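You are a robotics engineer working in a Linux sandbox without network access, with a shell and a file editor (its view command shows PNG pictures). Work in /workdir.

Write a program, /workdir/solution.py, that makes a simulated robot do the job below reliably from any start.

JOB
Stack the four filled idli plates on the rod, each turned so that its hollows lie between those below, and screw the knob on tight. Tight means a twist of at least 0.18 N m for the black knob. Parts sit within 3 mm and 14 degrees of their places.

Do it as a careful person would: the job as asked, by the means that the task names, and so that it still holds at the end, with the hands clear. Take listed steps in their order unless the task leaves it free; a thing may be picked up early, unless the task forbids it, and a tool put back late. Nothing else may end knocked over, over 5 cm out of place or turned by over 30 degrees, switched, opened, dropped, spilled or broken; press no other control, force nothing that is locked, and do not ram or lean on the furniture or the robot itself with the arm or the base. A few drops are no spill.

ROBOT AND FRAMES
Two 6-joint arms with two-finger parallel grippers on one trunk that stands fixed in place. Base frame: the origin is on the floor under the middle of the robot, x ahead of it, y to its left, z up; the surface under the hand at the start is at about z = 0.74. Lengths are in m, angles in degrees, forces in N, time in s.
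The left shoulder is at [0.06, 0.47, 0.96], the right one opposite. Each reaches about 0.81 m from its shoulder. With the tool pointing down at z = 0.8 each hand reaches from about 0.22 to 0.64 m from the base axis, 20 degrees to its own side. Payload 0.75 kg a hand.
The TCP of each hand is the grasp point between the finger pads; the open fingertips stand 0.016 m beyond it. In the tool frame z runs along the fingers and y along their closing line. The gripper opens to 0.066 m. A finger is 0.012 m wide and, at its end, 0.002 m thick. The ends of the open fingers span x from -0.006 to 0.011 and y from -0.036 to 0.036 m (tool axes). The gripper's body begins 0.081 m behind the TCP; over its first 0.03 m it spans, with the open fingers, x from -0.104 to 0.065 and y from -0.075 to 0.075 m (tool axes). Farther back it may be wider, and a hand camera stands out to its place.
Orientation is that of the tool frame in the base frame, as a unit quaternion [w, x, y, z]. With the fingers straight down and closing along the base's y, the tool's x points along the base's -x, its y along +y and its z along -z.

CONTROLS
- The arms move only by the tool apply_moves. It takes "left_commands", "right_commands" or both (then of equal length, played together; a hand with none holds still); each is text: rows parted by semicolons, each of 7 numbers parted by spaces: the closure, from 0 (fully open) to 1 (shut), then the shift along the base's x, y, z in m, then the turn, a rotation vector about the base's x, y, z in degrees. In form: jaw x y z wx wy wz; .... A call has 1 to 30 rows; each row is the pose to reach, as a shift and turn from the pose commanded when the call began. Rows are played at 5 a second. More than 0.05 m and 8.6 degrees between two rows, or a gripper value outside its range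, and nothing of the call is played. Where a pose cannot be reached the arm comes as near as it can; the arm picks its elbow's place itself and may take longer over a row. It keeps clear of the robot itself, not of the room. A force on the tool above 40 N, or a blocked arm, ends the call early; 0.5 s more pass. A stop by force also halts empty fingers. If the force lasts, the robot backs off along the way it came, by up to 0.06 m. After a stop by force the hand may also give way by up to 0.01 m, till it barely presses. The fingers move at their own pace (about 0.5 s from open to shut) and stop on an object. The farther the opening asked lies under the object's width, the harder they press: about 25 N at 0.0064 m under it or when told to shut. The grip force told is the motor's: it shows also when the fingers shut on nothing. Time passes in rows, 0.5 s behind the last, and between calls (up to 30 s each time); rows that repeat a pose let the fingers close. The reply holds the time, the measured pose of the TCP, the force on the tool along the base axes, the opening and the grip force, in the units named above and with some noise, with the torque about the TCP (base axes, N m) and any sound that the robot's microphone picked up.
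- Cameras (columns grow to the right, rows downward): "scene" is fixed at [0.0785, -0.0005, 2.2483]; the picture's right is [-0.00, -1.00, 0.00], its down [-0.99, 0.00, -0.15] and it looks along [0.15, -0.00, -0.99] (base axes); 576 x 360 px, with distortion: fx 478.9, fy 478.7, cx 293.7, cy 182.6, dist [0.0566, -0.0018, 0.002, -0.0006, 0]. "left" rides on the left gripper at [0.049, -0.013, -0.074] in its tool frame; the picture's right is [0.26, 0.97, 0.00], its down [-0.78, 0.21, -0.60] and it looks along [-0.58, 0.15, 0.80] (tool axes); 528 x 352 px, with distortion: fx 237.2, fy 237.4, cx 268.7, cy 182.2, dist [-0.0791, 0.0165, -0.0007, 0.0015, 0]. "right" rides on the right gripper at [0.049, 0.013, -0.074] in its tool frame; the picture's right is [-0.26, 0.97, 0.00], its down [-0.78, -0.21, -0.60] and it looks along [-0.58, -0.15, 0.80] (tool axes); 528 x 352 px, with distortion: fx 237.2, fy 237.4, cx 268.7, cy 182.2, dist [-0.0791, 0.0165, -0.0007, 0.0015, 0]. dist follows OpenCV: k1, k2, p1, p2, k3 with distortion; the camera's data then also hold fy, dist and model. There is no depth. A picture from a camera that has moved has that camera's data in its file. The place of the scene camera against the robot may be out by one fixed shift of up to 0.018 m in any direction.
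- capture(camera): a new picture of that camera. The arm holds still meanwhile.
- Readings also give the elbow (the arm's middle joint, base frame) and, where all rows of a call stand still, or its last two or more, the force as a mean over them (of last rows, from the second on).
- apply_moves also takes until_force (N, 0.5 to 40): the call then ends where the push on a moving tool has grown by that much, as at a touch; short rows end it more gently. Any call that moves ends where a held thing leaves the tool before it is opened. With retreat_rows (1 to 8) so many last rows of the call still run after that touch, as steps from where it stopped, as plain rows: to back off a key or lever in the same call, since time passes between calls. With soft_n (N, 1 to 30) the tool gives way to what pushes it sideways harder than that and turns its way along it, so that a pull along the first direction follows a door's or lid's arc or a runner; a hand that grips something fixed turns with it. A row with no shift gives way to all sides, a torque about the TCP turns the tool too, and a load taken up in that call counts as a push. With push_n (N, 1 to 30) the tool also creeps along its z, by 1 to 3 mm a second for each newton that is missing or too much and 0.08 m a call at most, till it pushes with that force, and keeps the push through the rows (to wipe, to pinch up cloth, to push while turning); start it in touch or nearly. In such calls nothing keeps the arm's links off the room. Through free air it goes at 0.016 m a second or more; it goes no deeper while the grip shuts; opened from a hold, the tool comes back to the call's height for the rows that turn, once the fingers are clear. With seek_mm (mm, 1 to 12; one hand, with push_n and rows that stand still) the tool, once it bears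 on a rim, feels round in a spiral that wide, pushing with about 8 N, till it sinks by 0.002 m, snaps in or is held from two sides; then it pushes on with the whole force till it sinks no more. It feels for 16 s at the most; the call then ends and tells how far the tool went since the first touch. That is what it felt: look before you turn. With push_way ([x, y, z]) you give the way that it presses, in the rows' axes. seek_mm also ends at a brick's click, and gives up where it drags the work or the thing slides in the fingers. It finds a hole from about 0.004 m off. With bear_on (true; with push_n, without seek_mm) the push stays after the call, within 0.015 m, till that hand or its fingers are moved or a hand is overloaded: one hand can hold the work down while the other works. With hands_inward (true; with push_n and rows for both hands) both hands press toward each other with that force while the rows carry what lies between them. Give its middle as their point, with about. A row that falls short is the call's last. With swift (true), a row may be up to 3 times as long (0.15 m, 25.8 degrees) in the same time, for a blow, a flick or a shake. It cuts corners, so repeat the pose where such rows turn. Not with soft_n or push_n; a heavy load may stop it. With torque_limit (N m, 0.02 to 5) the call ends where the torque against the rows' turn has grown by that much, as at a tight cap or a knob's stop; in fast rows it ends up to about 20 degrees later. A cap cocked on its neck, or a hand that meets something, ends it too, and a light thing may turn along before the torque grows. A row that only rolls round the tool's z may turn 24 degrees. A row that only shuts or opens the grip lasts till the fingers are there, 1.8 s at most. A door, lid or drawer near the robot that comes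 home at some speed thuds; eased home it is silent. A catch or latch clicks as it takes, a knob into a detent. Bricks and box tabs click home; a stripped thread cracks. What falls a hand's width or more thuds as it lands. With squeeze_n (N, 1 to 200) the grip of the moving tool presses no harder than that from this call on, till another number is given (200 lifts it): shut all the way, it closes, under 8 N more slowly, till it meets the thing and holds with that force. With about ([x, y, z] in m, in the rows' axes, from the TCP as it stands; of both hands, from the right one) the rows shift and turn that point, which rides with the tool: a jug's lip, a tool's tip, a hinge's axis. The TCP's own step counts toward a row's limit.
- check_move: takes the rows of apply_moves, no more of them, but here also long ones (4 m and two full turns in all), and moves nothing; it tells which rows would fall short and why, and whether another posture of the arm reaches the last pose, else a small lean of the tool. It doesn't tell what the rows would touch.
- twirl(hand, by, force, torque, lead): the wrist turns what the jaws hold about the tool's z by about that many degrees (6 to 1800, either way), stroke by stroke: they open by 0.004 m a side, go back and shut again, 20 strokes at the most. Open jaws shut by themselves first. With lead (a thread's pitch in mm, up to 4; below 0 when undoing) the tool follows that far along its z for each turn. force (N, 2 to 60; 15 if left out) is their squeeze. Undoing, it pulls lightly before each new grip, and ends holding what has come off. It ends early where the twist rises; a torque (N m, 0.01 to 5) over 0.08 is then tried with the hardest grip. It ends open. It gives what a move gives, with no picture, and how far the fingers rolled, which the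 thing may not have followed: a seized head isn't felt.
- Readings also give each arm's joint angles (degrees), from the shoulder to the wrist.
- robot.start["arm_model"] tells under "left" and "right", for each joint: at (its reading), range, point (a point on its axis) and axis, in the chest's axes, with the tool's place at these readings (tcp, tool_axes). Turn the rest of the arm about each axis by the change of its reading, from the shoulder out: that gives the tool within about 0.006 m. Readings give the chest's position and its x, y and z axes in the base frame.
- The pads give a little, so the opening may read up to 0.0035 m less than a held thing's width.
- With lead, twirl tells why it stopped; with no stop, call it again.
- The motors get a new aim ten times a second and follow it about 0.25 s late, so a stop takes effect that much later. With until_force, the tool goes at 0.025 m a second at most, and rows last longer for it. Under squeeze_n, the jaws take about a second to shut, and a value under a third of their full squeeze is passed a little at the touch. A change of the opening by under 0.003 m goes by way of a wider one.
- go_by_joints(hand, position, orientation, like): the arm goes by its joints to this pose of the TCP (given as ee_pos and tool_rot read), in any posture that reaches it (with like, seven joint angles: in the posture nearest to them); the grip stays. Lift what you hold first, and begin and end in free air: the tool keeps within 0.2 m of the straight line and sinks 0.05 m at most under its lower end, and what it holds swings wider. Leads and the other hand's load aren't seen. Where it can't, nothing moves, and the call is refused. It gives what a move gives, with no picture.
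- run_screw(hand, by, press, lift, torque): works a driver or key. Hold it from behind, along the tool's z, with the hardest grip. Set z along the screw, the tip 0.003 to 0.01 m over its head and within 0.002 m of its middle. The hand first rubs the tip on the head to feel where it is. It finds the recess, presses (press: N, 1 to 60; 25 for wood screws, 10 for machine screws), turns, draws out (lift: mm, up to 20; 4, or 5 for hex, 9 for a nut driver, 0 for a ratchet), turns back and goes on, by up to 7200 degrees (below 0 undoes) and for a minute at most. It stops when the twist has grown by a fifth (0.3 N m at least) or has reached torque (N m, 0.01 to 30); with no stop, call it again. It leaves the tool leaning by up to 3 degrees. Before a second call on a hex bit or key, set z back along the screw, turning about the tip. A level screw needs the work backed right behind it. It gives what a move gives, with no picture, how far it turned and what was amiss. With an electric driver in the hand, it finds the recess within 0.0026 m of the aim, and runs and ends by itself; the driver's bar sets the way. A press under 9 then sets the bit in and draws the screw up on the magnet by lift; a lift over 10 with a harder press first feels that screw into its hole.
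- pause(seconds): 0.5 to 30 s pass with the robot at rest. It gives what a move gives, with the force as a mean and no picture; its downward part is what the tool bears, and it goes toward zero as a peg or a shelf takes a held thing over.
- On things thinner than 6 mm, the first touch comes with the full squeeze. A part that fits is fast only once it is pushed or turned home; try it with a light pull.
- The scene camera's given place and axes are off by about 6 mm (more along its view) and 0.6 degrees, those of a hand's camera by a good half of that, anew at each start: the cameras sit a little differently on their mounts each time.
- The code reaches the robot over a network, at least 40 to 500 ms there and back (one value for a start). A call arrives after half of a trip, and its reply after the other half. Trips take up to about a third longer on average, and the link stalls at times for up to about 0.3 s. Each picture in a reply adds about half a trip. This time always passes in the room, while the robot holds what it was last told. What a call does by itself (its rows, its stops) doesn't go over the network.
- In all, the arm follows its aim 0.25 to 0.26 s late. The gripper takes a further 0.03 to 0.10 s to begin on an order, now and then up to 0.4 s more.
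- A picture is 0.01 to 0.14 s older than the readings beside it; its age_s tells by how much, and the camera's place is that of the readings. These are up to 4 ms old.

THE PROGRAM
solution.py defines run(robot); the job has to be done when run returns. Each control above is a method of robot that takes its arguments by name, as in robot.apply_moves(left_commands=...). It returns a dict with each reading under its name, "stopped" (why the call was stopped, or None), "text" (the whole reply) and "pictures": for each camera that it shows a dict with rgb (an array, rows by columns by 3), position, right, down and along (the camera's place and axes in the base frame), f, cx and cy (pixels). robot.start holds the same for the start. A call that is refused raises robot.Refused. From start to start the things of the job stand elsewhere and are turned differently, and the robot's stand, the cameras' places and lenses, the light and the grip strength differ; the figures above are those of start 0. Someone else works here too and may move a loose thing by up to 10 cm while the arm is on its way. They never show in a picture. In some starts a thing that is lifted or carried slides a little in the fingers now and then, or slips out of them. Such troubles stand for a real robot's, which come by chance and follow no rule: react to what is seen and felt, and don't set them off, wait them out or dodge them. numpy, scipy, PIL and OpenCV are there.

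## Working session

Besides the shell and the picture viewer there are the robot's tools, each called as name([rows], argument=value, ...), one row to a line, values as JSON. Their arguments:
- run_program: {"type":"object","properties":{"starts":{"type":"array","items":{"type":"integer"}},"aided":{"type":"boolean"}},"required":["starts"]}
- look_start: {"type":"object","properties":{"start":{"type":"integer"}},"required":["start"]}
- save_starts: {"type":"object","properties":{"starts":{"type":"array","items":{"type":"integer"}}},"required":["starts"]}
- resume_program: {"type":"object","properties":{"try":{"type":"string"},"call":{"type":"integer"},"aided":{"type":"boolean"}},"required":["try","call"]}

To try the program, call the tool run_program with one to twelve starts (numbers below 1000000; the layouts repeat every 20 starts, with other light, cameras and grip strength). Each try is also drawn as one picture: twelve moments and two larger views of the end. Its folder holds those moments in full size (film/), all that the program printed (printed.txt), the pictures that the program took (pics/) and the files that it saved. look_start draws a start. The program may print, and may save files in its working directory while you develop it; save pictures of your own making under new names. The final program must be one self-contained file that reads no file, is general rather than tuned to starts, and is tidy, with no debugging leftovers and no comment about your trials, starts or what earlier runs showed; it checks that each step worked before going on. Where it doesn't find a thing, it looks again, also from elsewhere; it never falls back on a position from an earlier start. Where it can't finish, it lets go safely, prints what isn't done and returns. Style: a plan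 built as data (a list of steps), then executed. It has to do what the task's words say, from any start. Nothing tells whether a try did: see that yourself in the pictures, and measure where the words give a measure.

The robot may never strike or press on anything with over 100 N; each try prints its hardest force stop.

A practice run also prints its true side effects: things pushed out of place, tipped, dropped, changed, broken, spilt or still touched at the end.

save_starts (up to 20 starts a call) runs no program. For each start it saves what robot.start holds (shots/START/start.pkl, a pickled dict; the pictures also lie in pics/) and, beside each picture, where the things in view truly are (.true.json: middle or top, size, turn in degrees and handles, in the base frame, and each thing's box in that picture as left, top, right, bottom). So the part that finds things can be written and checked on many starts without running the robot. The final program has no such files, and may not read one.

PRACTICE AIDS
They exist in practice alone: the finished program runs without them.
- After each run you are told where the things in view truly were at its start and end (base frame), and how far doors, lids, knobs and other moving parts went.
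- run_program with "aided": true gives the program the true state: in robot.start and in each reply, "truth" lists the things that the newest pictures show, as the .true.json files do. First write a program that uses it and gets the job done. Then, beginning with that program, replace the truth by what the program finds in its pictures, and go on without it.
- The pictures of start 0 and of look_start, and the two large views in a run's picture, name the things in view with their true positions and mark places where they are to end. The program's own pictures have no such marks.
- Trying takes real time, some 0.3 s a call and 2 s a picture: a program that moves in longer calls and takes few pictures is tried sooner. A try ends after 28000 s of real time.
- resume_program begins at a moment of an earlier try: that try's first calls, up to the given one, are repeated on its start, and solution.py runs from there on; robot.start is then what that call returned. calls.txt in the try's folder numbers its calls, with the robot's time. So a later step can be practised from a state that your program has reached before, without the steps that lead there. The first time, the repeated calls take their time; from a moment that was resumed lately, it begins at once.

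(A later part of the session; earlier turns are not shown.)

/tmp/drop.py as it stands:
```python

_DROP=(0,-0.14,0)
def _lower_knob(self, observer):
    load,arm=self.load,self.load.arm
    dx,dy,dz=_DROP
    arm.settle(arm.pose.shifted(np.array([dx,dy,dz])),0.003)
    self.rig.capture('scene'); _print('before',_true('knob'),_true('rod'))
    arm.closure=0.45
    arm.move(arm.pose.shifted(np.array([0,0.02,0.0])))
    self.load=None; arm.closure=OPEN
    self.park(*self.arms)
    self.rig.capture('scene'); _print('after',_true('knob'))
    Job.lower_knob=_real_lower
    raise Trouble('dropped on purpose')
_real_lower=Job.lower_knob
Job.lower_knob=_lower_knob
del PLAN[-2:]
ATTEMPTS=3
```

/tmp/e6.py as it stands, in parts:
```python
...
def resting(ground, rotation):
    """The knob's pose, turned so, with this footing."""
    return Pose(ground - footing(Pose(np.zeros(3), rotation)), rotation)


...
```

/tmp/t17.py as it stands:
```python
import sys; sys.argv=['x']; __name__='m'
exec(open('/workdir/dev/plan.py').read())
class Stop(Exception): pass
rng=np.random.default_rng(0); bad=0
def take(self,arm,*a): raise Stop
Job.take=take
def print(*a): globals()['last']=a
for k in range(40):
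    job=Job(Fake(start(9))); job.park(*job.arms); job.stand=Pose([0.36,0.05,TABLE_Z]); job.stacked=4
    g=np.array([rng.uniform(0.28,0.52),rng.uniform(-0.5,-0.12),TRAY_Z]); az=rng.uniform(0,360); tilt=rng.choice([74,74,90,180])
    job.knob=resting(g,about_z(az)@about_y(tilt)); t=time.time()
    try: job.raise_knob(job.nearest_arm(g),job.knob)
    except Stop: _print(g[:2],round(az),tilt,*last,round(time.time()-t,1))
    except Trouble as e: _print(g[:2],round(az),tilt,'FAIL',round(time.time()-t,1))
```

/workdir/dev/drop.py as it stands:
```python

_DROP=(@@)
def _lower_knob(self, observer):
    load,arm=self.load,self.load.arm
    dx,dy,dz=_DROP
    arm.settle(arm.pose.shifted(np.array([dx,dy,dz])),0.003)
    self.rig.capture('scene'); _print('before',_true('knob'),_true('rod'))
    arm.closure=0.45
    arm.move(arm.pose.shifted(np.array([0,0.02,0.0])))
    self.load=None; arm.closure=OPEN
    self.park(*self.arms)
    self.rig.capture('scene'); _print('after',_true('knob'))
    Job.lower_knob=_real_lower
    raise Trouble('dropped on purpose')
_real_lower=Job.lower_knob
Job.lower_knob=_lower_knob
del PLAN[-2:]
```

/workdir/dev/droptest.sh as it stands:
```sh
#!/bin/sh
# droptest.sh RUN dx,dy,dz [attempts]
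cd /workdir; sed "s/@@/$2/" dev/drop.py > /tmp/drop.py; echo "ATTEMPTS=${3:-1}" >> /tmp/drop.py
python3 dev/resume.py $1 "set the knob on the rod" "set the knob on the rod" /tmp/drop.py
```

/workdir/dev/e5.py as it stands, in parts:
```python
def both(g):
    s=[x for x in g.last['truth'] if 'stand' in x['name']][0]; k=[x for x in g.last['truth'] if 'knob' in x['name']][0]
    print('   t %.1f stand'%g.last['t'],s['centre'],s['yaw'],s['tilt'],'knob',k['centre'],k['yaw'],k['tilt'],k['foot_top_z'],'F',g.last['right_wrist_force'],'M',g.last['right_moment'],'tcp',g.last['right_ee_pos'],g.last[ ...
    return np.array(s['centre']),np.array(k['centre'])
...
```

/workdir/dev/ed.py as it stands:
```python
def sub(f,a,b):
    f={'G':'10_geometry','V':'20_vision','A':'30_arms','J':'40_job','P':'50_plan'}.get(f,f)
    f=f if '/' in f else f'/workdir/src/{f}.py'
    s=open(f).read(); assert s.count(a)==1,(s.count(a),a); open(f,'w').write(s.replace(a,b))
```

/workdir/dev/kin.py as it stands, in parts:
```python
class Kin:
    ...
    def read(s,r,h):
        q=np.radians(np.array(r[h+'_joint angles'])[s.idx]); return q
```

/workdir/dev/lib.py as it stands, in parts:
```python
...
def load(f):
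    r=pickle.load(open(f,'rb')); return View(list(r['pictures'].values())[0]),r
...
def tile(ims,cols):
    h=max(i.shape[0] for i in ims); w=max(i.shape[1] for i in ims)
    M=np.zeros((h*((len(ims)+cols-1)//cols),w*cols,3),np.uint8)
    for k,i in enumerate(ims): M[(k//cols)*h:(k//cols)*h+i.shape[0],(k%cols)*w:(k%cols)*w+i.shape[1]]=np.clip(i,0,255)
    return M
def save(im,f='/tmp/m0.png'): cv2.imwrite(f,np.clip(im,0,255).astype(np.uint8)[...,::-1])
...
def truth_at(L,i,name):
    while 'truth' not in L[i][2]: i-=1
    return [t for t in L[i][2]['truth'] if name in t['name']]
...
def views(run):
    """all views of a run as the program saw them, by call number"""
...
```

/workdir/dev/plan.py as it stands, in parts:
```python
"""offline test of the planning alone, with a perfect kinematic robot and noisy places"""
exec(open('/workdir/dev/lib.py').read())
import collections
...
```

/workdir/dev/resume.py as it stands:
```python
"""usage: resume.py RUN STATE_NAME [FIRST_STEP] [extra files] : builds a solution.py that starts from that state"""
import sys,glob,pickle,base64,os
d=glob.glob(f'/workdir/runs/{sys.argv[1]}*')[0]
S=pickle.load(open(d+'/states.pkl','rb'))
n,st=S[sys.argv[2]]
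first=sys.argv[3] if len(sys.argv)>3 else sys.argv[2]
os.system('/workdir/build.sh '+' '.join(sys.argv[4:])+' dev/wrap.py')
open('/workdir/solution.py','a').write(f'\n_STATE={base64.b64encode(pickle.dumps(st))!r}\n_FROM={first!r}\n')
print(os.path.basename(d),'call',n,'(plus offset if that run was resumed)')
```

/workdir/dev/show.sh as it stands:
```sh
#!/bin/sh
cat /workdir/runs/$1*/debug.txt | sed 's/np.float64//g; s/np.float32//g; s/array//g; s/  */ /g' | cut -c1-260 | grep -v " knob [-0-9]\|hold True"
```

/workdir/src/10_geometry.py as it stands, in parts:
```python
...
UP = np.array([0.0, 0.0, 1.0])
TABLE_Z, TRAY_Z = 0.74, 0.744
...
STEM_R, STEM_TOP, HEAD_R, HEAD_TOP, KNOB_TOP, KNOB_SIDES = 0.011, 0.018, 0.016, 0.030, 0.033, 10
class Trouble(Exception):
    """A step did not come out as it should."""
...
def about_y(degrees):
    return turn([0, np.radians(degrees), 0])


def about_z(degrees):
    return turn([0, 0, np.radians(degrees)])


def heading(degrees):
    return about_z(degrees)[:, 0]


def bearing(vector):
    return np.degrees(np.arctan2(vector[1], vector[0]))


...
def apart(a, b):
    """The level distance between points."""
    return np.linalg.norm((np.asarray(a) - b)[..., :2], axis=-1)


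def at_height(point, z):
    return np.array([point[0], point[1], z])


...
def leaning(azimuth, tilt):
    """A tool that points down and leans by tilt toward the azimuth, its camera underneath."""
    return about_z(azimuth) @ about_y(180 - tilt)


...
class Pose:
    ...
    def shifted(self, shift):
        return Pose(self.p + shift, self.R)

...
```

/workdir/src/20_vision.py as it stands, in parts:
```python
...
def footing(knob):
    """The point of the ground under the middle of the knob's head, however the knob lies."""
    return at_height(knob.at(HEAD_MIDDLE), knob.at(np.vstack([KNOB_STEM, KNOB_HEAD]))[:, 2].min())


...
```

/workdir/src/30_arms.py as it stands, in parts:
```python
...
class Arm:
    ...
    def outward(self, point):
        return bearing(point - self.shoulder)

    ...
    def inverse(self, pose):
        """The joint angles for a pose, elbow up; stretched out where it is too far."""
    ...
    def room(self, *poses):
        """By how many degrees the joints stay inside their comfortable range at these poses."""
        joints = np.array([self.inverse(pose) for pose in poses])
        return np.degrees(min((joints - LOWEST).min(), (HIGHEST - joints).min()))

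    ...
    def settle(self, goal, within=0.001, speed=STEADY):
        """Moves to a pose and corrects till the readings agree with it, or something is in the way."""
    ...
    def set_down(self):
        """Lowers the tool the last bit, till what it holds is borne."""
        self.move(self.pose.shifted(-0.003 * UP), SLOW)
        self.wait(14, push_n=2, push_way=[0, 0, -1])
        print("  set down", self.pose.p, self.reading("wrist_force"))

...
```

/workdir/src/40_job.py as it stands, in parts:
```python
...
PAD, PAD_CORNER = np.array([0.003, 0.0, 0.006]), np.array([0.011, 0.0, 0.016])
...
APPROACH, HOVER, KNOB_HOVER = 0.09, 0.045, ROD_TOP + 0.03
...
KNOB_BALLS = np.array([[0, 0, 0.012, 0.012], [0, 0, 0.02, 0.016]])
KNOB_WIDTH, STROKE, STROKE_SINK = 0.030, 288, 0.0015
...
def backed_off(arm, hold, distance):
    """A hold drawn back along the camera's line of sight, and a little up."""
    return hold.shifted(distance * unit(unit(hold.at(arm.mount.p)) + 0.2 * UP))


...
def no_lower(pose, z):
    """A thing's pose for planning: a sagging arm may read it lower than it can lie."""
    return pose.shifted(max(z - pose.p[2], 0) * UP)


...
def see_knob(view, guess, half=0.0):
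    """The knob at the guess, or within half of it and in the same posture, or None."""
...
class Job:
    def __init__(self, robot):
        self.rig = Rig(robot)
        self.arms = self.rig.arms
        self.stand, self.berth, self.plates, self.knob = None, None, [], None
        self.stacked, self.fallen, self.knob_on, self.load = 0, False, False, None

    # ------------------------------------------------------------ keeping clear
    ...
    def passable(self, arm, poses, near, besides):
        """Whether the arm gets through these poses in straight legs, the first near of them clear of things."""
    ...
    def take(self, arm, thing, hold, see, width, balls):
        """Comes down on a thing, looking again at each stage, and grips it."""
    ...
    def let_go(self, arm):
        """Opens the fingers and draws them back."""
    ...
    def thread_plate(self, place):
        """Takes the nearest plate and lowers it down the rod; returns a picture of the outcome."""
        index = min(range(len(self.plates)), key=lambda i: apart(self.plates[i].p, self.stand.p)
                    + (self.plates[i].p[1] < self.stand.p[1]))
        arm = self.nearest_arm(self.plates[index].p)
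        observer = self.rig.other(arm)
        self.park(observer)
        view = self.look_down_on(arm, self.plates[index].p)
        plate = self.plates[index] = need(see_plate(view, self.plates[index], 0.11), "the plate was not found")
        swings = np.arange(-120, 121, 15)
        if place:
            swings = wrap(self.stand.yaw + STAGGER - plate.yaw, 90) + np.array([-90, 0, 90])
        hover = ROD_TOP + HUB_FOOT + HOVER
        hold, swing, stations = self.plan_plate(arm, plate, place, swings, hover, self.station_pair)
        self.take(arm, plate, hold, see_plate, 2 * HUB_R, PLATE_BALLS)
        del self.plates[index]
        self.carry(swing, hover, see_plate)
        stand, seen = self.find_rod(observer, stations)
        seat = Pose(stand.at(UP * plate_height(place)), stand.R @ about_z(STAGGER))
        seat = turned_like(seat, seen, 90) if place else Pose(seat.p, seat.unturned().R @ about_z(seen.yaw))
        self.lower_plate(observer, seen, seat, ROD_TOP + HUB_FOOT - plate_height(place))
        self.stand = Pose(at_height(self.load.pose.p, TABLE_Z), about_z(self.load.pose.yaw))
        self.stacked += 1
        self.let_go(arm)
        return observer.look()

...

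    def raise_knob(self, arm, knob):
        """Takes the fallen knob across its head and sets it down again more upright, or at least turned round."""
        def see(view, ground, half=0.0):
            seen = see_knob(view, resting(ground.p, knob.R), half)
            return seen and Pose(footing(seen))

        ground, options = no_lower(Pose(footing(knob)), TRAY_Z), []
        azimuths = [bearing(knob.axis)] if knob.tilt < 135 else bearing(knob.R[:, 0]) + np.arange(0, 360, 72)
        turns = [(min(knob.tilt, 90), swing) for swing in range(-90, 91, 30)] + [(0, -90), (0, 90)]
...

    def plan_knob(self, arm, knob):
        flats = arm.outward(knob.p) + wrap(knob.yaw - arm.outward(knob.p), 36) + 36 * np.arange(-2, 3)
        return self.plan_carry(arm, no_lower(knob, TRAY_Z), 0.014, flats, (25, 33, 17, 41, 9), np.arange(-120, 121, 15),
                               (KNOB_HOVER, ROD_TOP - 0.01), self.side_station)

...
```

```bash
cd /workdir; dev/show.sh 026
```

```text
[0] == set the knob on the rod 531.0
[3] loose [(([ 0.348, -0.321, 0.738]), 0, 7, (0.96)), (([ 0.348, -0.321, 0.738]), 0, 3, (0.93)), (([ 0.348, -0.321, 0.738]), 0, -3, (0.91)), (([ 0.219, -0.241, 0.74 ]), 0, 85, (0.3))] [([0.349, -0.324, 0.76], 76.0, 0)]
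[32] Could not set the knob on the rod: dropped on purpose.
[33] == set the knob on the rod 586.7
[35] gap [ 0.2 -0. 4. ] 0.16
[37] loose [(([ 0.414, -0.238, 0.747]), 81, 170, (0.81)), (([ 0.413, -0.238, 0.748]), 81, 169, (0.76)), (([ 0.383, -0.234, 0.742]), 0, -128, (0.62)), (([ 0.206, -0.142, 0.745]), 0, 180, (0.59))] [([0.409, -0.238, 0.76], 106.0, 94)]
[39] loose [(([ 0.427, -0.24 , 0.749]), 83, 170, (0.77)), (([ 0.427, -0.24 , 0.747]), 83, 170, (0.72)), (([ 0.427, -0.24 , 0.747]), 83, 170, (0.72)), (([ 0.404, -0.237, 0.734]), 0, -127, (0.34))] [([0.409, -0.238, 0.76], 106.0, 94)]
[40] loose [(([ 0.428, -0.239, 0.749]), 83, 170, (0.72)), (([ 0.428, -0.239, 0.748]), 83, 170, (0.71)), (([ 0.428, -0.239, 0.748]), 83, 170, (0.71)), (([ 0.343, -0.187, 0.733]), 0, 165, (0.41))] [([0.409, -0.238, 0.76], 106.0, 94)]
[40] raise [-0.17 0.03 -0.98] [-0.97 0.17 0.17] [ 0.03 0.17 -0.98] 22.073056466942425 83.45089811626286
[62] set down [ 0.3973 -0.2425 0.7621] [0.0, -0.4, 8.4]
[68] loose [(([ 0.388, -0.26 , 0.755]), 88, 82, (0.65)), (([ 0.389, -0.241, 0.777]), 177, 102, (0.41)), (([ 0.397, -0.211, 0.747]), 81, -98, (0.41)), (([ 0.387, -0.242, 0.739]), 0, -95, (0.4))] [([0.393, -0.245, 0.76], 3.0, 94)]
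[68] raise [ 0.02 0.17 -0.98] [0.14 0.97 0.17] [-0.17 0.02 -0.98] 21.005358384164847 87.95254799681997
[111] set down [ 0.3956 -0.2411 0.7651] [0.6, 0.6, 10.4]
[116] loose [(([ 0.415, -0.242, 0.751]), 83, 172, (0.84)), (([ 0.415, -0.241, 0.75 ]), 83, 173, (0.84)), (([ 0.415, -0.242, 0.751]), 83, 172, (0.76)), (([ 0.389, -0.245, 0.757]), 0, 15, (0.39))] [([0.399, -0.242, 0.76], 92.0, 94)]
[116] raise [-0.17 0.02 -0.98] [-0.98 0.13 0.17] [ 0.02 0.17 -0.98] 21.006892250963766 82.80457225598185
[140] set down [ 0.3908 -0.2483 0.7628] [0.0, 0.1, 9.5]
[146] loose [(([ 0.381, -0.265, 0.756]), 88, 83, (0.66)), (([ 0.39 , -0.216, 0.748]), 82, -98, (0.42)), (([ 0.38 , -0.247, 0.738]), 0, -124, (0.41)), (([ 0.382, -0.246, 0.776]), 177, 127, (0.39))] [([0.386, -0.25, 0.76], 4.0, 94)]
[146] raise [-0. -0. -1.] [ 0.13 0.99 -0. ] [-0. 0. -1.] 28.877126724869424 87.98056450302947
[170] set down [ 0.3877 -0.245 0.7622] [-5.4, -1.4, 8.5]
[173] Could not set the knob on the rod: the fallen knob does not stay upright.
[175] == set the knob on the rod 922.0
[177] loose [(([ 0.409, -0.245, 0.75 ]), 83, 175, (0.77)), (([ 0.408, -0.246, 0.752]), 83, 174, (0.75)), (([ 0.409, -0.245, 0.75 ]), 83, 175, (0.74)), (([ 0.383, -0.248, 0.749]), 0, 105, (0.33))] [([0.391, -0.244, 0.76], 94.0, 94)]
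[177] raise [ 0.64 -0.06 -0.77] [ 0.76 -0.07 0.64] [-0.56 0.39 -0.73] 20.607979267386234 1.4787793334710982e-06
[199] set down [ 0.3873 -0.2574 0.7803] [-9.3, -4.6, 6.8]
[204] loose [(([ 0.384, -0.261, 0.74 ]), 0, -44, (1.0)), (([ 0.384, -0.261, 0.74 ]), 0, -29, (0.98)), (([ 0.384, -0.261, 0.74 ]), 0, -37, (0.98))] [([0.386, -0.263, 0.76], -6.0, 0)]
[224] tip [ 0.2 0.5 190. ] [(0.54), (0.5)]
[257] gap [0.1 0.3 7.1] 0.87
[257] KNOB 7.1 [([0.343, -0.067, 0.938], -38.0, 0)]
[257] Done: the plates are stacked and the knob is tight.
```

```bash
cd /workdir; cat > /tmp/e7.py <<'EOF'
exec(open('/workdir/dev/ed.py').read())
s=open('/workdir/src/40_job.py').read()
a=s.index('    def raise_knob('); b=s.index('    def plan_knob(')
new='''    def plan_raise(self, arm, knob):
        """Picks how to hold the fallen knob and how to put it down on a tray: upright if it can, else handier.

        Returns the hold, the knob's new pose and the tool's poses on the way there.
        """
        ground, options = Pose(footing(knob)), []
        spot = at_height(min(self.vacated, key=lambda place: apart(place, arm.shoulder)), ground.p[2])
        azimuths = [bearing(knob.axis)] if knob.tilt < 135 else bearing(knob.R[:, 0]) + np.arange(0, 360, 72)
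        grips = [(side, by) for side in (0, 90, 180, 270) for by in (0, min(knob.tilt, 90))
                 if (side % 180 == 0 if by else knob.tilt < 135)]
        for azimuth, (side, by), tilt, swing in itertools.product(azimuths, grips, range(-60, 71, 10), range(-90, 91, 30)):
            hold = Pose(HEAD_R * UP, leaning(azimuth + side, tilt)) @ Pose(-PAD)
            raised = resting(spot, about_z(azimuth + swing) @ about_y(-by) @ about_z(-azimuth) @ knob.R)
            start, end = ground @ hold, raised @ knob.inverse() @ ground @ hold
            poses = [ground @ backed_off(arm, hold, APPROACH), start, start.shifted(0.05 * UP), end.shifted(0.05 * UP), end]
            merit = (by + min(arm.room(*poses), 15) + 0.2 * min(start.tilt, end.tilt) - 0.03 * abs(swing)
                     + 5 * raised.axis @ heading(arm.outward(spot)))
            options.append((merit, hold, raised, poses))
        for _, hold, raised, poses in sorted(options, key=lambda option: -option[0]):
            if self.passable(arm, poses, 4, ground.p):
                return hold, raised, poses
        raise Trouble(f"the {arm.name} arm finds no way to stand the knob up")

    def raise_knob(self, arm, knob):
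        """Takes the fallen knob by its head and puts it down again, a step nearer to upright."""
        def see(view, ground, half=0.0):
            seen = see_knob(view, resting(ground.p, knob.R), half)
            return seen and Pose(footing(seen))

        ground = no_lower(Pose(footing(knob)), TRAY_Z)
        hold, raised, poses = self.plan_raise(arm, resting(ground.p, knob.R))
        print("  raise", np.round(poses[1].axis, 2), np.round(poses[1].R[:, 0], 2), np.round(poses[4].axis, 2), arm.room(*poses), round(raised.tilt))
        self.take(arm, ground, hold, see, KNOB_WIDTH, KNOB_BALLS)
        self.knob, miss = None, arm.pose.p - poses[1].p
        for pose in (*poses[2:4], poses[4].shifted(0.015 * UP)):
            arm.settle(pose.shifted(miss), 0.004)
        arm.set_down()
        self.let_go(arm)
        self.knob = raised

'''
open('/workdir/src/40_job.py','w').write(s[:a]+new+s[b:])
sub('J','''        self.stacked, self.fallen, self.knob_on, self.load = 0, False, False, None
''','''        self.stacked, self.vacated, self.knob_on = 0, [], False
        self.load, self.fallen = None, False
''')
sub('J','''        del self.plates[index]
''','''        self.vacated.append(self.plates.pop(index).p)
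''')
sub('/workdir/dev/resume.py','''first=sys''','''if 'vacated' not in st['job'] and st['job']['stacked']: st['job']['vacated']=[p[1] for p in S['bring the stand within reach'][1]['job']['plates']]
first=sys''')
EOF
python3 /tmp/e7.py; sed -i 's/job.stacked=4/job.stacked=4; job.vacated=[np.array([0.4,-0.4,0.76]),np.array([0.37,0.42,0.76])]/; s/g=np.array(.*TRAY_Z\]);/g=np.array([rng.uniform(0.26,0.55),rng.uniform(-0.35,0.3),TRAY_Z]); g=g if apart(g,job.stand.p)>0.11 else job.stand.p+0.11*unit(g-job.stand.p);/' /tmp/t17.py; python3 /tmp/t17.py
```

```text
[ 0.44 -0.17] 15 74   raise [-0.33 -0.09 -0.94] [-0.91 -0.24  0.34] [ 0.21  0.78 -0.59] 9.974364327422883 0 0.7
[0.5  0.24] 218 74   raise [ 0.14  0.11 -0.98] [0.77 0.61 0.17] [-0.33 -0.84 -0.44] 9.260850465974173 0 5.3
[0.47 0.  ] 337 74 FAIL 4.8
[0.26 0.21] 12 180   raise [-0.58 -0.64 -0.5 ] [ 0.33  0.37 -0.87] [ 0.33  0.37 -0.87] 8.423726172128298 90 5.4
[ 0.47 -0.24] 311 74   raise [-0.33  0.38 -0.87] [-0.57  0.66  0.5 ] [ 0.45 -0.53 -0.72] 17.727280675066584 0 0.7
[ 0.35 -0.08] 10 90   raise [-0.06  0.34 -0.94] [-0.17  0.92  0.34] [-0.06  0.34 -0.94] 24.0695951262024 90 4.4
[0.26 0.1 ] 233 74 FAIL 24.0
[0.37 0.3 ] 353 90   raise [-0.64  0.08 -0.77] [-0.76  0.09  0.64] [ 0.09  0.76 -0.64] 13.7218283538555 0 1.1
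[0.47 0.07] 248 90 FAIL 11.6
[0.29 0.13] 189 74 FAIL 23.5
[ 0.35 -0.06] 320 74 FAIL 19.1
[ 0.37 -0.06] 116 180   raise [-0.28  0.58 -0.77] [ 0.33 -0.69 -0.64] [ 0.76 -0.06 -0.64] 17.625920472121177 90 1.1
[ 0.43 -0.13] 141 74   raise [-0.13  0.11 -0.98] [-0.77  0.62  0.17] [ 0.03  0.17 -0.98] 19.580910122473163 74 6.3
[0.25 0.07] 30 180 FAIL 19.9
[0.5  0.16] 86 180   raise [ 0.27 -0.42 -0.87] [ 0.46 -0.73  0.5 ] [-0.03  0.87 -0.5 ] 9.423986304303236 90 7.0
[ 0.28 -0.13] 54 180   raise [-0.51  0.7  -0.5 ] [ 0.29 -0.4  -0.87] [ 0.29 -0.4  -0.87] 15.72515856969373 90 2.0
[0.39 0.17] 83 180   raise [-0.59 -0.63 -0.5 ] [ 0.34  0.37 -0.87] [ 0.34  0.37 -0.87] 11.404960555047895 90 3.0
[ 0.38 -0.22] 33 74   raise [-0.42 -0.27 -0.87] [-0.73 -0.47  0.5 ] [ 0.32  0.62 -0.72] 15.028428157529794 0 0.7
[ 0.43 -0.16] 242 180   raise [-0.12  0.86 -0.5 ] [ 0.07 -0.5  -0.87] [ 0.31 -0.39 -0.87] 19.065179918011886 90 2.4
[ 0.53 -0.11] 38 74 FAIL 2.8
[0.44 0.25] 159 74   raise [ 0. -0. -1.] [-0.93  0.37 -0.  ] [-0. -0. -1.] 19.326912477348117 74 3.3
[ 0.4  -0.07] 223 180   raise [ 0.09  0.49 -0.87] [0.16 0.85 0.5 ] [ 0.29 -0.82 -0.5 ] 11.693620878229389 90 5.4
[0.55 0.27] 166 180   raise [ 0.55 -0.67 -0.5 ] [-0.32  0.39 -0.87] [ 0.39  0.32 -0.87] 7.797102263898296 90 6.3
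[ 0.43 -0.04] 283 180   raise [-0.38  0.33 -0.87] [-0.65  0.57  0.5 ] [ 0.28 -0.82 -0.5 ] 2.065023581289815 90 9.2
[0.39 0.16] 256 180   raise [-0.19 -0.74 -0.64] [ 0.16  0.62 -0.77] [ 0.62  0.18 -0.77] 16.573532509545736 90 1.1
[0.29 0.13] 334 180 FAIL 18.3
[ 0.54 -0.34] 311 74   raise [-0.22  0.26 -0.94] [-0.62  0.71  0.34] [ 0.15 -0.79 -0.59] 14.304736347324294 0 0.8
[ 0.54 -0.25] 350 180   raise [ 0.4   0.77 -0.5 ] [-0.23 -0.44 -0.87] [ 0.27 -0.42 -0.87] 16.21852479080019 90 2.3
[0.52 0.18] 173 74   raise [ 0.5  -0.06 -0.87] [ 0.86 -0.11  0.5 ] [-0.42 -0.55 -0.72] 10.747139200753342 0 2.5
[0.49 0.25] 96 74   raise [ 0.07 -0.64 -0.77] [ 0.08 -0.76  0.64] [-0.06  0.56 -0.83] 20.581077228824753 0 0.7
[ 0.42 -0.06] 335 90   raise [-0.45  0.21 -0.87] [-0.79  0.36  0.5 ] [ 0.5  -0.71 -0.5 ] 0.4517886778106862 0 1.5
[0.47 0.05] 10 74 FAIL 9.2
[ 0.47 -0.34] 273 74   raise [-0.03  0.64 -0.77] [-0.04  0.77  0.64] [ 0.03 -0.56 -0.83] 26.156354763108716 0 0.7
[ 0.53 -0.31] 303 90   raise [-0.27  0.42 -0.87] [-0.47  0.73  0.5 ] [ 0.04 -0.86 -0.5 ] 12.905855013138433 0 0.9
[ 0.28 -0.13] 155 180   raise [-0.78  0.37 -0.5 ] [ 0.45 -0.21 -0.87] [ 0.45 -0.21 -0.87] 10.979265158525424 90 3.4
[ 0.42 -0.18] 87 180   raise [ 0.05  0.86 -0.5 ] [-0.03 -0.5  -0.87] [ 0.42 -0.27 -0.87] 14.590859300772813 90 2.1
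[ 0.52 -0.2 ] 45 180   raise [ 0.77 -0.4  -0.5 ] [-0.44  0.23 -0.87] [ 0.23  0.44 -0.87] 14.458221036160635 90 2.2
[ 0.46 -0.  ] 291 74 FAIL 9.8
[ 0.42 -0.16] 149 74   raise [ 0.55 -0.33 -0.77] [ 0.65 -0.4   0.64] [-0.27  0.49 -0.83] 22.677613050348516 0 0.8
[0.44 0.27] 133 180   raise [ 0.11 -0.86 -0.5 ] [-0.06  0.5  -0.87] [ 0.4   0.3  -0.87] 14.362543633733589 90 2.3
```

```bash
cd /workdir; dev/droptest.sh 021_start9 0,-0.04,0 3
```

```text
021_start9 call 296 (plus offset if that run was resumed)
```

resume_program(try="021_start9", call=296, aided=true)

```text
start 9: the program ran to its end; ended at 924 s after 90 calls; force stops 0; side effects: none; picture: runs/027_start9/film.png
truly, at the start (base frame, m): idli stand rod middle [0.469, -0.026, 0.835], turned -118.0 degrees; idli plate middle [0.372, 0.417, 0.762], turned 99.0 degrees; idli plate middle [0.368, 0.217, 0.762], turned 121.0 degrees; idli plate middle [0.443, -0.244, 0.762], turned 139.0 degrees; idli plate middle [0.394, -0.438, 0.762], turned 97.0 degrees; black knob middle [0.349, -0.324, 0.76], turned 76.0 degrees; long brown tray middle [0.418, -0.341, 0.746], turned -104.0 degrees; long green tray middle [0.37, 0.317, 0.746], turned -91.0 degrees
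truly, at the end (base frame, m): idli stand rod middle [0.343, -0.067, 0.835], turned -117.0 degrees; idli plate middle [0.343, -0.067, 0.824], turned 61.0 degrees; idli plate middle [0.343, -0.067, 0.788], turned -165.0 degrees; idli plate middle [0.342, -0.067, 0.86], turned 105.0 degrees; idli plate middle [0.342, -0.067, 0.896], turned 58.0 degrees; black knob middle [0.427, -0.108, 0.755], turned -178.0 degrees; long green tray middle [0.37, 0.317, 0.746], turned -91.0 degrees; long brown tray middle [0.419, -0.341, 0.746], turned -104.0 degrees
before [([0.348, -0.099, 0.974], 46.0, 4)] [([0.343, -0.067, 0.835], -117.0, 0)]
after [([0.427, -0.108, 0.755], -178.0, 75)]
[30] Could not set the knob on the rod: dropped on purpose.
[60] Could not set the knob on the rod: the knob was not found.
[89] Could not set the knob on the rod: the knob was not found.
[90] Not done: set the knob on the rod.
```

```bash
cd /workdir; dev/show.sh 027; dev/droptest.sh 021_start17 0,-0.2,0 3
```

```text
[0] == set the knob on the rod 531.0
[3] loose [(([ 0.348, -0.321, 0.738]), 0, 7, (0.96)), (([ 0.348, -0.321, 0.738]), 0, -5, (0.93)), (([ 0.348, -0.321, 0.738]), 0, 1, (0.91)), (([ 0.219, -0.241, 0.74 ]), 0, 104, (0.3))] [([0.349, -0.324, 0.76], 76.0, 0)]
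[30] Could not set the knob on the rod: dropped on purpose.
[31] == set the knob on the rod 583.0
[33] gap [ 0.4 -0. 3. ] 0.17
[35] loose [(([ 0.207, -0.141, 0.745]), 0, 80, (0.59)), (([ 0.207, -0.141, 0.745]), 0, 65, (0.57)), (([ 0.417, -0.115, 0.751]), 80, -178, (0.53)), (([ 0.269, -0.069, 0.747]), 79, 26, (0.51))] [([0.427, -0.108, 0.755], -178.0, 75)]
[37] loose [] [([0.427, -0.108, 0.755], -178.0, 75)]
[40] loose [(([0.215, 0.16 , 0.743]), 0, -110, (0.58)), (([0.216, 0.16 , 0.743]), 0, -79, (0.55)), (([0.216, 0.16 , 0.743]), 0, -93, (0.55)), (([0.213, 0.201, 0.777]), 180, -2, (0.5))] [([0.427, -0.108, 0.755], -178.0, 75)]
[42] loose [] [([0.427, -0.108, 0.755], -178.0, 75)]
[45] loose [(([ 0.375, -0.008, 0.767]), 79, -134, (0.42)), (([ 0.376, -0.01 , 0.769]), 79, -139, (0.41)), (([ 0.359, -0.026, 0.75 ]), 0, 43, (0.39)), (([ 0.355, -0.004, 0.752]), 82, -57, (0.37))] [([0.427, -0.108, 0.755], -178.0, 75)]
[48] loose [(([ 0.297, -0.012, 0.744]), 0, 113, (0.51)), (([0.435, 0.153, 0.743]), 0, 123, (0.44)), (([ 0.361, -0.004, 0.744]), 0, 17, (0.42)), (([0.435, 0.153, 0.743]), 0, 129, (0.41))] [([0.427, -0.108, 0.755], -178.0, 75)]
[51] loose [(([ 0.197, -0.32 , 0.746]), 0, 22, (0.48)), (([ 0.197, -0.32 , 0.746]), 0, 46, (0.48)), (([ 0.197, -0.32 , 0.746]), 0, 34, (0.48)), (([ 0.191, -0.244, 0.759]), 80, -69, (0.44))] [([0.427, -0.108, 0.755], -178.0, 75)]
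[54] loose [(([0.193, 0.342, 0.747]), 0, -22, (0.52)), (([0.196, 0.295, 0.743]), 0, 77, (0.5)), (([0.196, 0.295, 0.743]), 0, 37, (0.5)), (([0.196, 0.295, 0.742]), 0, 79, (0.5))] [([0.427, -0.108, 0.755], -178.0, 75)]
[57] loose [(([ 0.429, -0.105, 0.748]), 0, 61, (0.48)), (([ 0.429, -0.104, 0.747]), 0, 27, (0.47)), (([ 0.558, -0.615, 0.754]), 82, 61, (0.43)), (([ 0.562, -0.618, 0.749]), 82, 64, (0.43))] [([0.427, -0.108, 0.755], -178.0, 75)]
[60] loose [(([0.609, 0.563, 0.744]), 0, -37, (0.52)), (([0.59 , 0.622, 0.754]), 79, -49, (0.49)), (([0.616, 0.615, 0.753]), 80, -149, (0.48)), (([0.608, 0.562, 0.744]), 0, -7, (0.48))] [([0.427, -0.108, 0.755], -178.0, 75)]
[60] Could not set the knob on the rod: the knob was not found.
[62] == set the knob on the rod 757.7
[64] gap [-0.1 -0. 2. ] 0.13
[66] loose [(([ 0.206, -0.141, 0.744]), 0, -136, (0.59)), (([ 0.206, -0.142, 0.744]), 0, -82, (0.59)), (([ 0.206, -0.142, 0.744]), 0, -4, (0.52)), (([ 0.269, -0.07 , 0.748]), 79, 25, (0.49))] [([0.427, -0.108, 0.755], -178.0, 75)]
[68] loose [] [([0.427, -0.108, 0.755], -178.0, 75)]
[71] loose [(([0.212, 0.204, 0.777]), 180, 88, (0.49)), (([0.212, 0.205, 0.744]), 0, 6, (0.48)), (([0.212, 0.205, 0.744]), 0, 1, (0.48)), (([0.212, 0.203, 0.777]), 179, 167, (0.44))] [([0.427, -0.108, 0.755], -178.0, 75)]
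[74] loose [(([ 0.359, -0.024, 0.746]), 0, -107, (0.45)), (([ 0.375, -0.006, 0.764]), 79, -134, (0.42)), (([ 0.376, -0.009, 0.766]), 80, -140, (0.4)), (([0.469, 0.055, 0.753]), 80, -87, (0.39))] [([0.427, -0.108, 0.755], -178.0, 75)]
[77] loose [(([0.352, 0.009, 0.757]), 79, -82, (0.48)), (([ 0.344, -0.022, 0.757]), 80, 40, (0.47)), (([0.434, 0.153, 0.744]), 0, 135, (0.45)), (([ 0.343, -0.019, 0.761]), 80, 38, (0.42))] [([0.427, -0.108, 0.755], -178.0, 75)]
[80] loose [(([ 0.197, -0.32 , 0.746]), 0, 22, (0.52)), (([ 0.197, -0.32 , 0.746]), 0, 108, (0.45)), (([ 0.197, -0.32 , 0.746]), 0, 40, (0.45)), (([ 0.2 , -0.269, 0.742]), 0, -162, (0.41))] [([0.427, -0.108, 0.755], -178.0, 75)]
[83] loose [(([0.192, 0.341, 0.746]), 0, -24, (0.48)), (([0.192, 0.341, 0.746]), 0, -29, (0.48)), (([0.192, 0.341, 0.746]), 0, -63, (0.47)), (([0.194, 0.294, 0.743]), 0, 33, (0.46))] [([0.427, -0.108, 0.755], -178.0, 75)]
[86] loose [(([ 0.399, -0.101, 0.756]), 79, -8, (0.42)), (([ 0.424, -0.104, 0.783]), 179, -49, (0.41)), (([ 0.597, -0.522, 0.752]), 80, 91, (0.4)), (([ 0.557, -0.613, 0.755]), 82, 60, (0.39))] [([0.427, -0.108, 0.755], -178.0, 75)]
[89] loose [(([0.617, 0.616, 0.753]), 80, -148, (0.48)), (([0.585, 0.616, 0.759]), 79, -43, (0.43)), (([0.585, 0.556, 0.756]), 80, -120, (0.41)), (([0.597, 0.603, 0.741]), 0, -98, (0.4))] [([0.427, -0.108, 0.755], -178.0, 75)]
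[89] Could not set the knob on the rod: the knob was not found.
[90] Not done: set the knob on the rod.
021_start17 call 317 (plus offset if that run was resumed)
```

resume_program(try="021_start17", call=317, aided=true)

```text
start 17: the program ran to its end; ended at 580 s after 70 calls; force stops 1, the hardest at 40 N; side effects: none; picture: runs/028_start17/film.png
truly, at the start (base frame, m): idli stand rod middle [0.489, 0.025, 0.835], turned -86.0 degrees; idli plate middle [0.379, 0.429, 0.762], turned 96.0 degrees; idli plate middle [0.366, 0.23, 0.762], turned 118.0 degrees; idli plate middle [0.415, -0.197, 0.762], turned 163.0 degrees; idli plate middle [0.451, -0.394, 0.762], turned 121.0 degrees; black knob middle [0.362, -0.309, 0.76], turned 100.0 degrees; long brown tray middle [0.433, -0.296, 0.746], turned -80.0 degrees; long green tray middle [0.373, 0.33, 0.746], turned -94.0 degrees
truly, at the end (base frame, m): idli stand rod middle [0.355, 0.042, 0.835], turned -87.0 degrees; idli plate middle [0.356, 0.042, 0.824], turned 15.0 degrees; idli plate middle [0.355, 0.041, 0.788], turned 151.0 degrees; idli plate middle [0.355, 0.042, 0.86], turned -120.0 degrees; idli plate middle [0.355, 0.042, 0.896], turned 105.0 degrees; black knob middle [0.348, -0.177, 0.76], turned 117.0 degrees; long green tray middle [0.373, 0.33, 0.746], turned -94.0 degrees; long brown tray middle [0.44, -0.293, 0.746], turned -81.0 degrees
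[5] Could not set the knob on the rod: it has been moved.
before [([0.359, -0.159, 0.972], 177.0, 5)] [([0.355, 0.042, 0.835], -87.0, 0)]
after [([0.353, -0.174, 0.76], 115.0, 94)]
[40] Could not set the knob on the rod: dropped on purpose.
[65] Could not set the knob on the rod: the right arm was stopped: stopped in row 2 (right hand): the force on the tool passed its limit at 
[70] Not done: set the knob on the rod.
```

```bash
cd /workdir; dev/show.sh 028
```

```text
[0] == set the knob on the rod 443.1
[3] loose [(([ 0.364, -0.301, 0.739]), 0, -24, (1.0)), (([ 0.364, -0.301, 0.739]), 0, -31, (1.0)), (([ 0.364, -0.301, 0.739]), 0, -38, (1.0)), (([ 0.306, -0.267, 0.738]), 0, -117, (0.13))] [([0.362, -0.309, 0.76], 100.0, 0)]
[5] Could not set the knob on the rod: it has been moved.
[7] == set the knob on the rod 457.4
[9] loose [(([ 0.366, -0.228, 0.742]), 0, -33, (1.0)), (([ 0.366, -0.228, 0.742]), 0, -44, (1.0)), (([ 0.366, -0.228, 0.742]), 0, -41, (1.0)), (([ 0.367, -0.227, 0.741]), 0, -25, (1.0))] [([0.37, -0.238, 0.76], 102.0, 0)]
[40] Could not set the knob on the rod: dropped on purpose.
[41] == set the knob on the rod 510.0
[43] gap [-0.6 -0.2 19. ] 0.13
[46] loose [(([ 0.36 , -0.147, 0.748]), 81, -146, (0.81)), (([ 0.359, -0.146, 0.748]), 81, -146, (0.81)), (([ 0.342, -0.16 , 0.783]), 178, 162, (0.57)), (([ 0.335, -0.163, 0.743]), 0, -49, (0.56))] [([0.353, -0.174, 0.76], 115.0, 94)]
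[48] loose [(([ 0.365, -0.157, 0.754]), 82, -147, (0.78)), (([ 0.345, -0.17 , 0.73 ]), 0, -108, (0.56)), (([ 0.344, -0.171, 0.731]), 0, 156, (0.54)), (([ 0.345, -0.17 , 0.73 ]), 0, -117, (0.51))] [([0.353, -0.174, 0.76], 115.0, 94)]
[49] loose [(([ 0.366, -0.157, 0.755]), 83, -147, (0.79)), (([ 0.346, -0.17 , 0.732]), 0, -98, (0.54)), (([ 0.346, -0.17 , 0.732]), 0, -93, (0.54)), (([ 0.346, -0.17 , 0.732]), 0, -90, (0.54))] [([0.353, -0.174, 0.76], 115.0, 94)]
[49] raise [ 0. -0. -1.] [-0.54 0.84 -0. ] [ 0. 0. -1.] 29.569818658338214 83
[65] stopped: stopped in row 2 (right hand): the force on the tool passed its limit at 40 N (the readings are from after the stop); the commanded pose is now the measured one
[65] Could not set the knob on the rod: the right arm was stopped: stopped in row 2 (right hand): the force on the tool passed its limit at 40 N (the readings are from after the stop); the commanded pose is now the measured one.
[70] Not done: set the knob on the rod.
```

```bash
cd /workdir; cat > /tmp/t18.py <<'EOF'
exec(open('/workdir/dev/lib.py').read())
L,V,job=views('028_start17')
ims=[]
for i in range(48,68):
    n,kw,r=L[i]
    print(i,n,r.get('right_ee_pos'),r.get('right_wrist_force'),r.get('right_opening'),[t['centre'] for t in truth_at(L,i,'knob')])
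    if i in V: ims.append(cv2.putText(V[i].rgb.astype(np.uint8).copy(),f'{i}',(5,20),0,0.7,(255,0,0),2))
save(tile(ims,3))
EOF
python3 /tmp/t18.py
```

```text
48 capture None None None [[0.353, -0.174, 0.76]]
49 capture None None None [[0.353, -0.174, 0.76]]
50 apply_moves [0.3361, -0.1403, 0.8454] [-7.9, -10.5, 0.5] 0.0659 [[0.353, -0.174, 0.76]]
51 capture None None None [[0.353, -0.174, 0.76]]
52 apply_moves [0.3384, -0.1585, 0.7962] [2.1, 2.3, 4.9] 0.0659 [[0.353, -0.174, 0.76]]
53 apply_moves [0.3373, -0.1617, 0.7932] [7.4, 8.7, -3.8] 0.0659 [[0.353, -0.174, 0.76]]
54 apply_moves [0.3406, -0.161, 0.7996] [4.1, 4.9, -5.5] 0.0659 [[0.353, -0.174, 0.76]]
55 capture None None None [[0.353, -0.174, 0.76]]
56 apply_moves [0.3438, -0.1736, 0.7789] [2.0, 2.7, 4.8] 0.0659 [[0.353, -0.174, 0.76]]
57 apply_moves [0.3433, -0.1741, 0.7751] [1.2, 0.1, 4.8] 0.0659 [[0.353, -0.174, 0.76]]
58 capture None None None [[0.353, -0.174, 0.76]]
59 apply_moves [0.3433, -0.1769, 0.7689] [1.9, 3.4, 10.8] 0.0659 [[0.353, -0.174, 0.76]]
60 apply_moves [0.3434, -0.1769, 0.7688] [-0.1, 2.0, 16.1] 0.0659 [[0.353, -0.174, 0.76]]
61 apply_moves [0.3436, -0.1769, 0.7688] [-10.9, -6.7, 20.8] 0.0659 [[0.353, -0.174, 0.76]]
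62 apply_moves [0.3437, -0.1769, 0.7687] [-7.5, -5.1, 26.3] 0.0659 [[0.353, -0.174, 0.76]]
63 apply_moves [0.344, -0.1769, 0.7685] [-12.2, -8.3, 29.7] 0.0659 [[0.353, -0.174, 0.76]]
64 apply_moves [0.3442, -0.1768, 0.7685] [-9.9, -5.9, 34.7] 0.0659 [[0.353, -0.174, 0.76]]
65 apply_moves [0.3444, -0.1764, 0.7688] [4.7, 4.3, 5.1] 0.0659 [[0.354, -0.174, 0.76]]
66 apply_moves [0.3442, -0.1762, 0.769] [4.7, 4.9, 5.2] 0.0464 [[0.348, -0.177, 0.76]]
67 apply_moves [0.3428, -0.1774, 0.7916] [-0.9, -1.7, -6.6] 0.0459 [[0.348, -0.177, 0.76]]
```

View /tmp/m0.png

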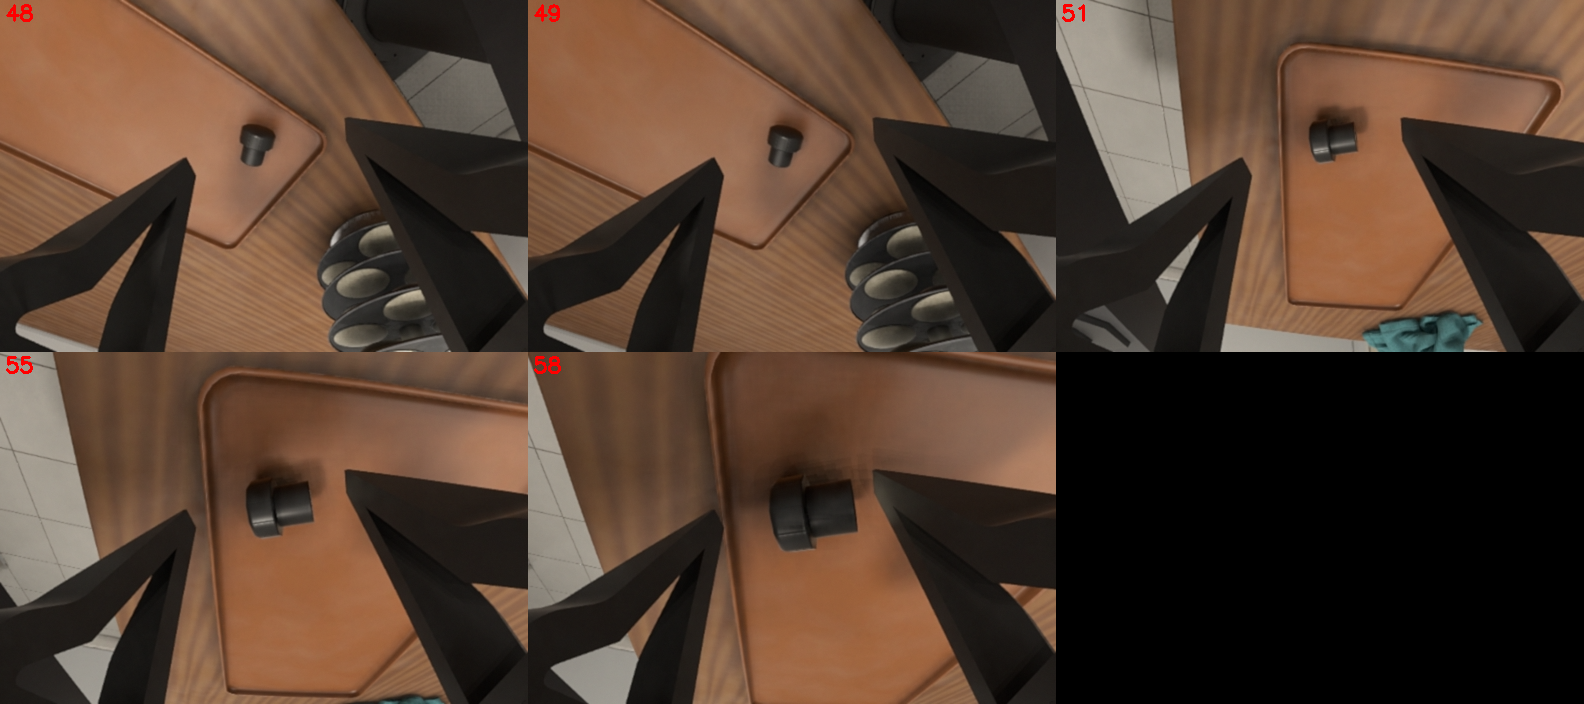

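```bash
cd /workdir; cat > /tmp/t19.py <<'EOF'
exec(open('/workdir/dev/lib.py').read())
for d in sorted(glob.glob('/workdir/runs/019_*')+glob.glob('/workdir/runs/02[01]*')):
    L=pickle.load(open(d+'/log.pkl','rb')); F=[]; last=L[0][2]; pent={'left':np.zeros(3),'right':np.zeros(3)}; P=[]
    for i,(n,kw,r) in enumerate(L):
        if n=='apply_moves':
            a='left' if 'left_commands' in kw else 'right'
            cmd=np.array(kw[a+'_commands'].split(';')[-1].split(),float)[1:4]
            act=np.array(r[a+'_ee_pos'])-last[a+'_ee_pos']
            if 'push_n' not in kw and np.linalg.norm(cmd)>0:
                F.append((round(np.linalg.norm(r[a+'_wrist_force']),1),i))
                if np.linalg.norm(cmd)<0.02 and act@cmd<0.25*cmd@cmd: pent[a]=pent[a]+cmd-act; P.append((round(1000*np.linalg.norm(pent[a]),1),i))
                else: pent[a]=np.zeros(3)
        if 'left_ee_pos' in r: last=r
    print(os.path.basename(d),np.percentile([f for f,_ in F],[50,90]).round(1),[(float(a),b) for a,b in sorted(F)[-4:]],'pent',[(float(a),b) for a,b in sorted(P)[-3:]])
EOF
python3 /tmp/t19.py
```

```text
019_start10 [ 9.  16.4] [(22.2, 502), (22.7, 334), (23.1, 428), (23.6, 429)] pent [(22.0, 375), (24.8, 157), (25.9, 279)]
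019_start3 [10.4 13.6] [(15.9, 53), (16.1, 151), (17.0, 21), (17.7, 26)] pent [(15.5, 89), (16.2, 22), (16.9, 30)]
019_start5 [ 9.7 17.8] [(22.5, 157), (22.7, 423), (22.9, 145), (23.1, 148)] pent [(24.6, 391), (25.3, 164), (28.2, 165)]
019_start6 [ 9.4 16.2] [(21.6, 363), (21.7, 279), (23.2, 357), (24.0, 205)] pent [(28.2, 279), (32.3, 62), (38.8, 63)]
019_start7 [ 9.  17.5] [(23.6, 258), (23.7, 314), (24.3, 250), (25.9, 252)] pent [(24.4, 438), (25.6, 416), (28.3, 316)]
019_start8 [ 9.1 16.3] [(21.0, 446), (21.4, 371), (21.6, 135), (22.4, 26)] pent [(20.7, 234), (22.9, 75), (25.2, 70)]
020_start11 [ 8.9 15.2] [(19.3, 134), (20.2, 128), (20.6, 413), (24.4, 273)] pent [(18.4, 68), (21.7, 69), (22.7, 453)]
020_start12 [ 8.5 16.1] [(22.5, 219), (22.7, 293), (23.7, 285), (26.4, 286)] pent [(26.7, 301), (26.9, 286), (28.8, 217)]
020_start13 [ 8.4 16.6] [(20.7, 336), (21.4, 201), (21.4, 352), (21.8, 366)] pent [(26.6, 261), (28.3, 280), (29.1, 262)]
020_start14 [ 9.4 12.3] [(13.3, 34), (14.6, 21), (14.8, 27), (15.9, 30)] pent [(20.7, 26), (25.0, 29), (33.5, 30)]
020_start15 [ 9.3 18.7] [(23.3, 323), (23.3, 329), (23.7, 312), (24.1, 420)] pent [(21.7, 319), (21.8, 433), (23.9, 198)]
020_start16 [ 9.4 17.2] [(22.4, 264), (22.4, 411), (22.7, 446), (22.9, 447)] pent [(20.2, 280), (25.3, 379), (28.3, 281)]
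020_start17 [ 9.3 11.5] [(11.5, 27), (11.6, 45), (11.8, 41), (12.4, 21)] pent []
020_start3 [10.  19.5] [(28.1, 447), (28.1, 529), (28.2, 490), (28.2, 491)] pent [(22.8, 417), (24.8, 266), (25.5, 418)]
021_start14 [ 9.4 16.5] [(23.4, 487), (23.6, 412), (23.7, 453), (23.9, 409)] pent [(23.8, 162), (25.0, 423), (26.5, 151)]
021_start17 [10.  19.5] [(23.0, 263), (23.0, 413), (23.1, 274), (23.7, 250)] pent [(23.5, 250), (24.0, 207), (25.6, 275)]
021_start18 [ 8.  15.5] [(20.0, 285), (20.7, 327), (22.7, 345), (23.5, 328)] pent [(20.5, 245), (23.5, 328), (24.5, 345)]
021_start19 [ 9.4 18. ] [(22.7, 234), (22.8, 196), (23.9, 204), (25.9, 198)] pent [(26.8, 208), (30.2, 209), (30.2, 231)]
021_start4 [ 9.4 18.1] [(22.8, 381), (22.9, 378), (23.1, 266), (24.0, 415)] pent [(24.8, 216), (25.5, 217), (33.0, 197)]
021_start9 [ 9.6 16.2] [(21.5, 138), (21.6, 424), (23.4, 148), (23.7, 145)] pent [(23.0, 67), (23.1, 340), (23.3, 81)]
```

```bash
cd /workdir; sed -i "s/F.append((round(np.linalg.norm(r\[a+'_wrist_force'\]),1),i))/F.append((r[a+'_wrist_force'][2],i))/; s/,'pent',.*$/)/" /tmp/t19.py; python3 /tmp/t19.py
```

```text
019_start10 [-1.2  4.1] [(7.3, 195), (10.1, 95), (11.5, 478), (13.3, 197)]
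019_start3 [-0.3  5.6] [(6.3, 82), (6.5, 85), (6.6, 140), (6.6, 147)]
019_start5 [-1.4  4.2] [(8.0, 108), (8.1, 403), (8.7, 189), (9.2, 247)]
019_start6 [-1.3  4.7] [(9.5, 234), (9.8, 295), (11.7, 173), (15.9, 63)]
019_start7 [-0.9  4. ] [(7.5, 449), (8.2, 288), (10.4, 478), (10.5, 123)]
019_start8 [-1.2  4.2] [(5.9, 305), (6.9, 402), (7.2, 97), (10.0, 99)]
020_start11 [-0.8  4.6] [(7.7, 93), (10.3, 356), (11.0, 95), (17.4, 296)]
020_start12 [-1.4  4.2] [(7.0, 430), (10.1, 168), (10.2, 96), (11.0, 318)]
020_start13 [-1.7  4.3] [(6.9, 36), (12.1, 98), (14.8, 170), (16.5, 100)]
020_start14 [0.6 4.8] [(5.4, 29), (5.4, 45), (5.5, 75), (14.9, 30)]
020_start15 [-1.1  4.7] [(7.9, 385), (8.8, 280), (9.8, 167), (11.3, 92)]
020_start16 [-0.7  4.5] [(11.2, 95), (11.3, 162), (13.0, 299), (17.2, 164)]
020_start17 [1.8 4.8] [(4.8, 6), (4.8, 17), (4.8, 23), (5.8, 12)]
020_start3 [-0.8  4.4] [(6.7, 80), (8.9, 215), (9.2, 297), (11.1, 137)]
021_start14 [-1.2  4.6] [(6.2, 132), (6.4, 475), (7.1, 134), (9.8, 401)]
021_start17 [-1.2  4.3] [(6.1, 83), (8.9, 154), (9.8, 392), (10.4, 95)]
021_start18 [-0.8  4.5] [(9.1, 120), (10.0, 243), (11.9, 122), (14.2, 245)]
021_start19 [-1.   4.3] [(7.0, 364), (8.6, 442), (9.9, 95), (11.5, 97)]
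021_start4 [-0.7  4.2] [(9.1, 96), (9.3, 157), (11.1, 370), (12.3, 98)]
021_start9 [-1.  5.] [(11.3, 346), (12.3, 233), (12.3, 371), (16.0, 291)]
```

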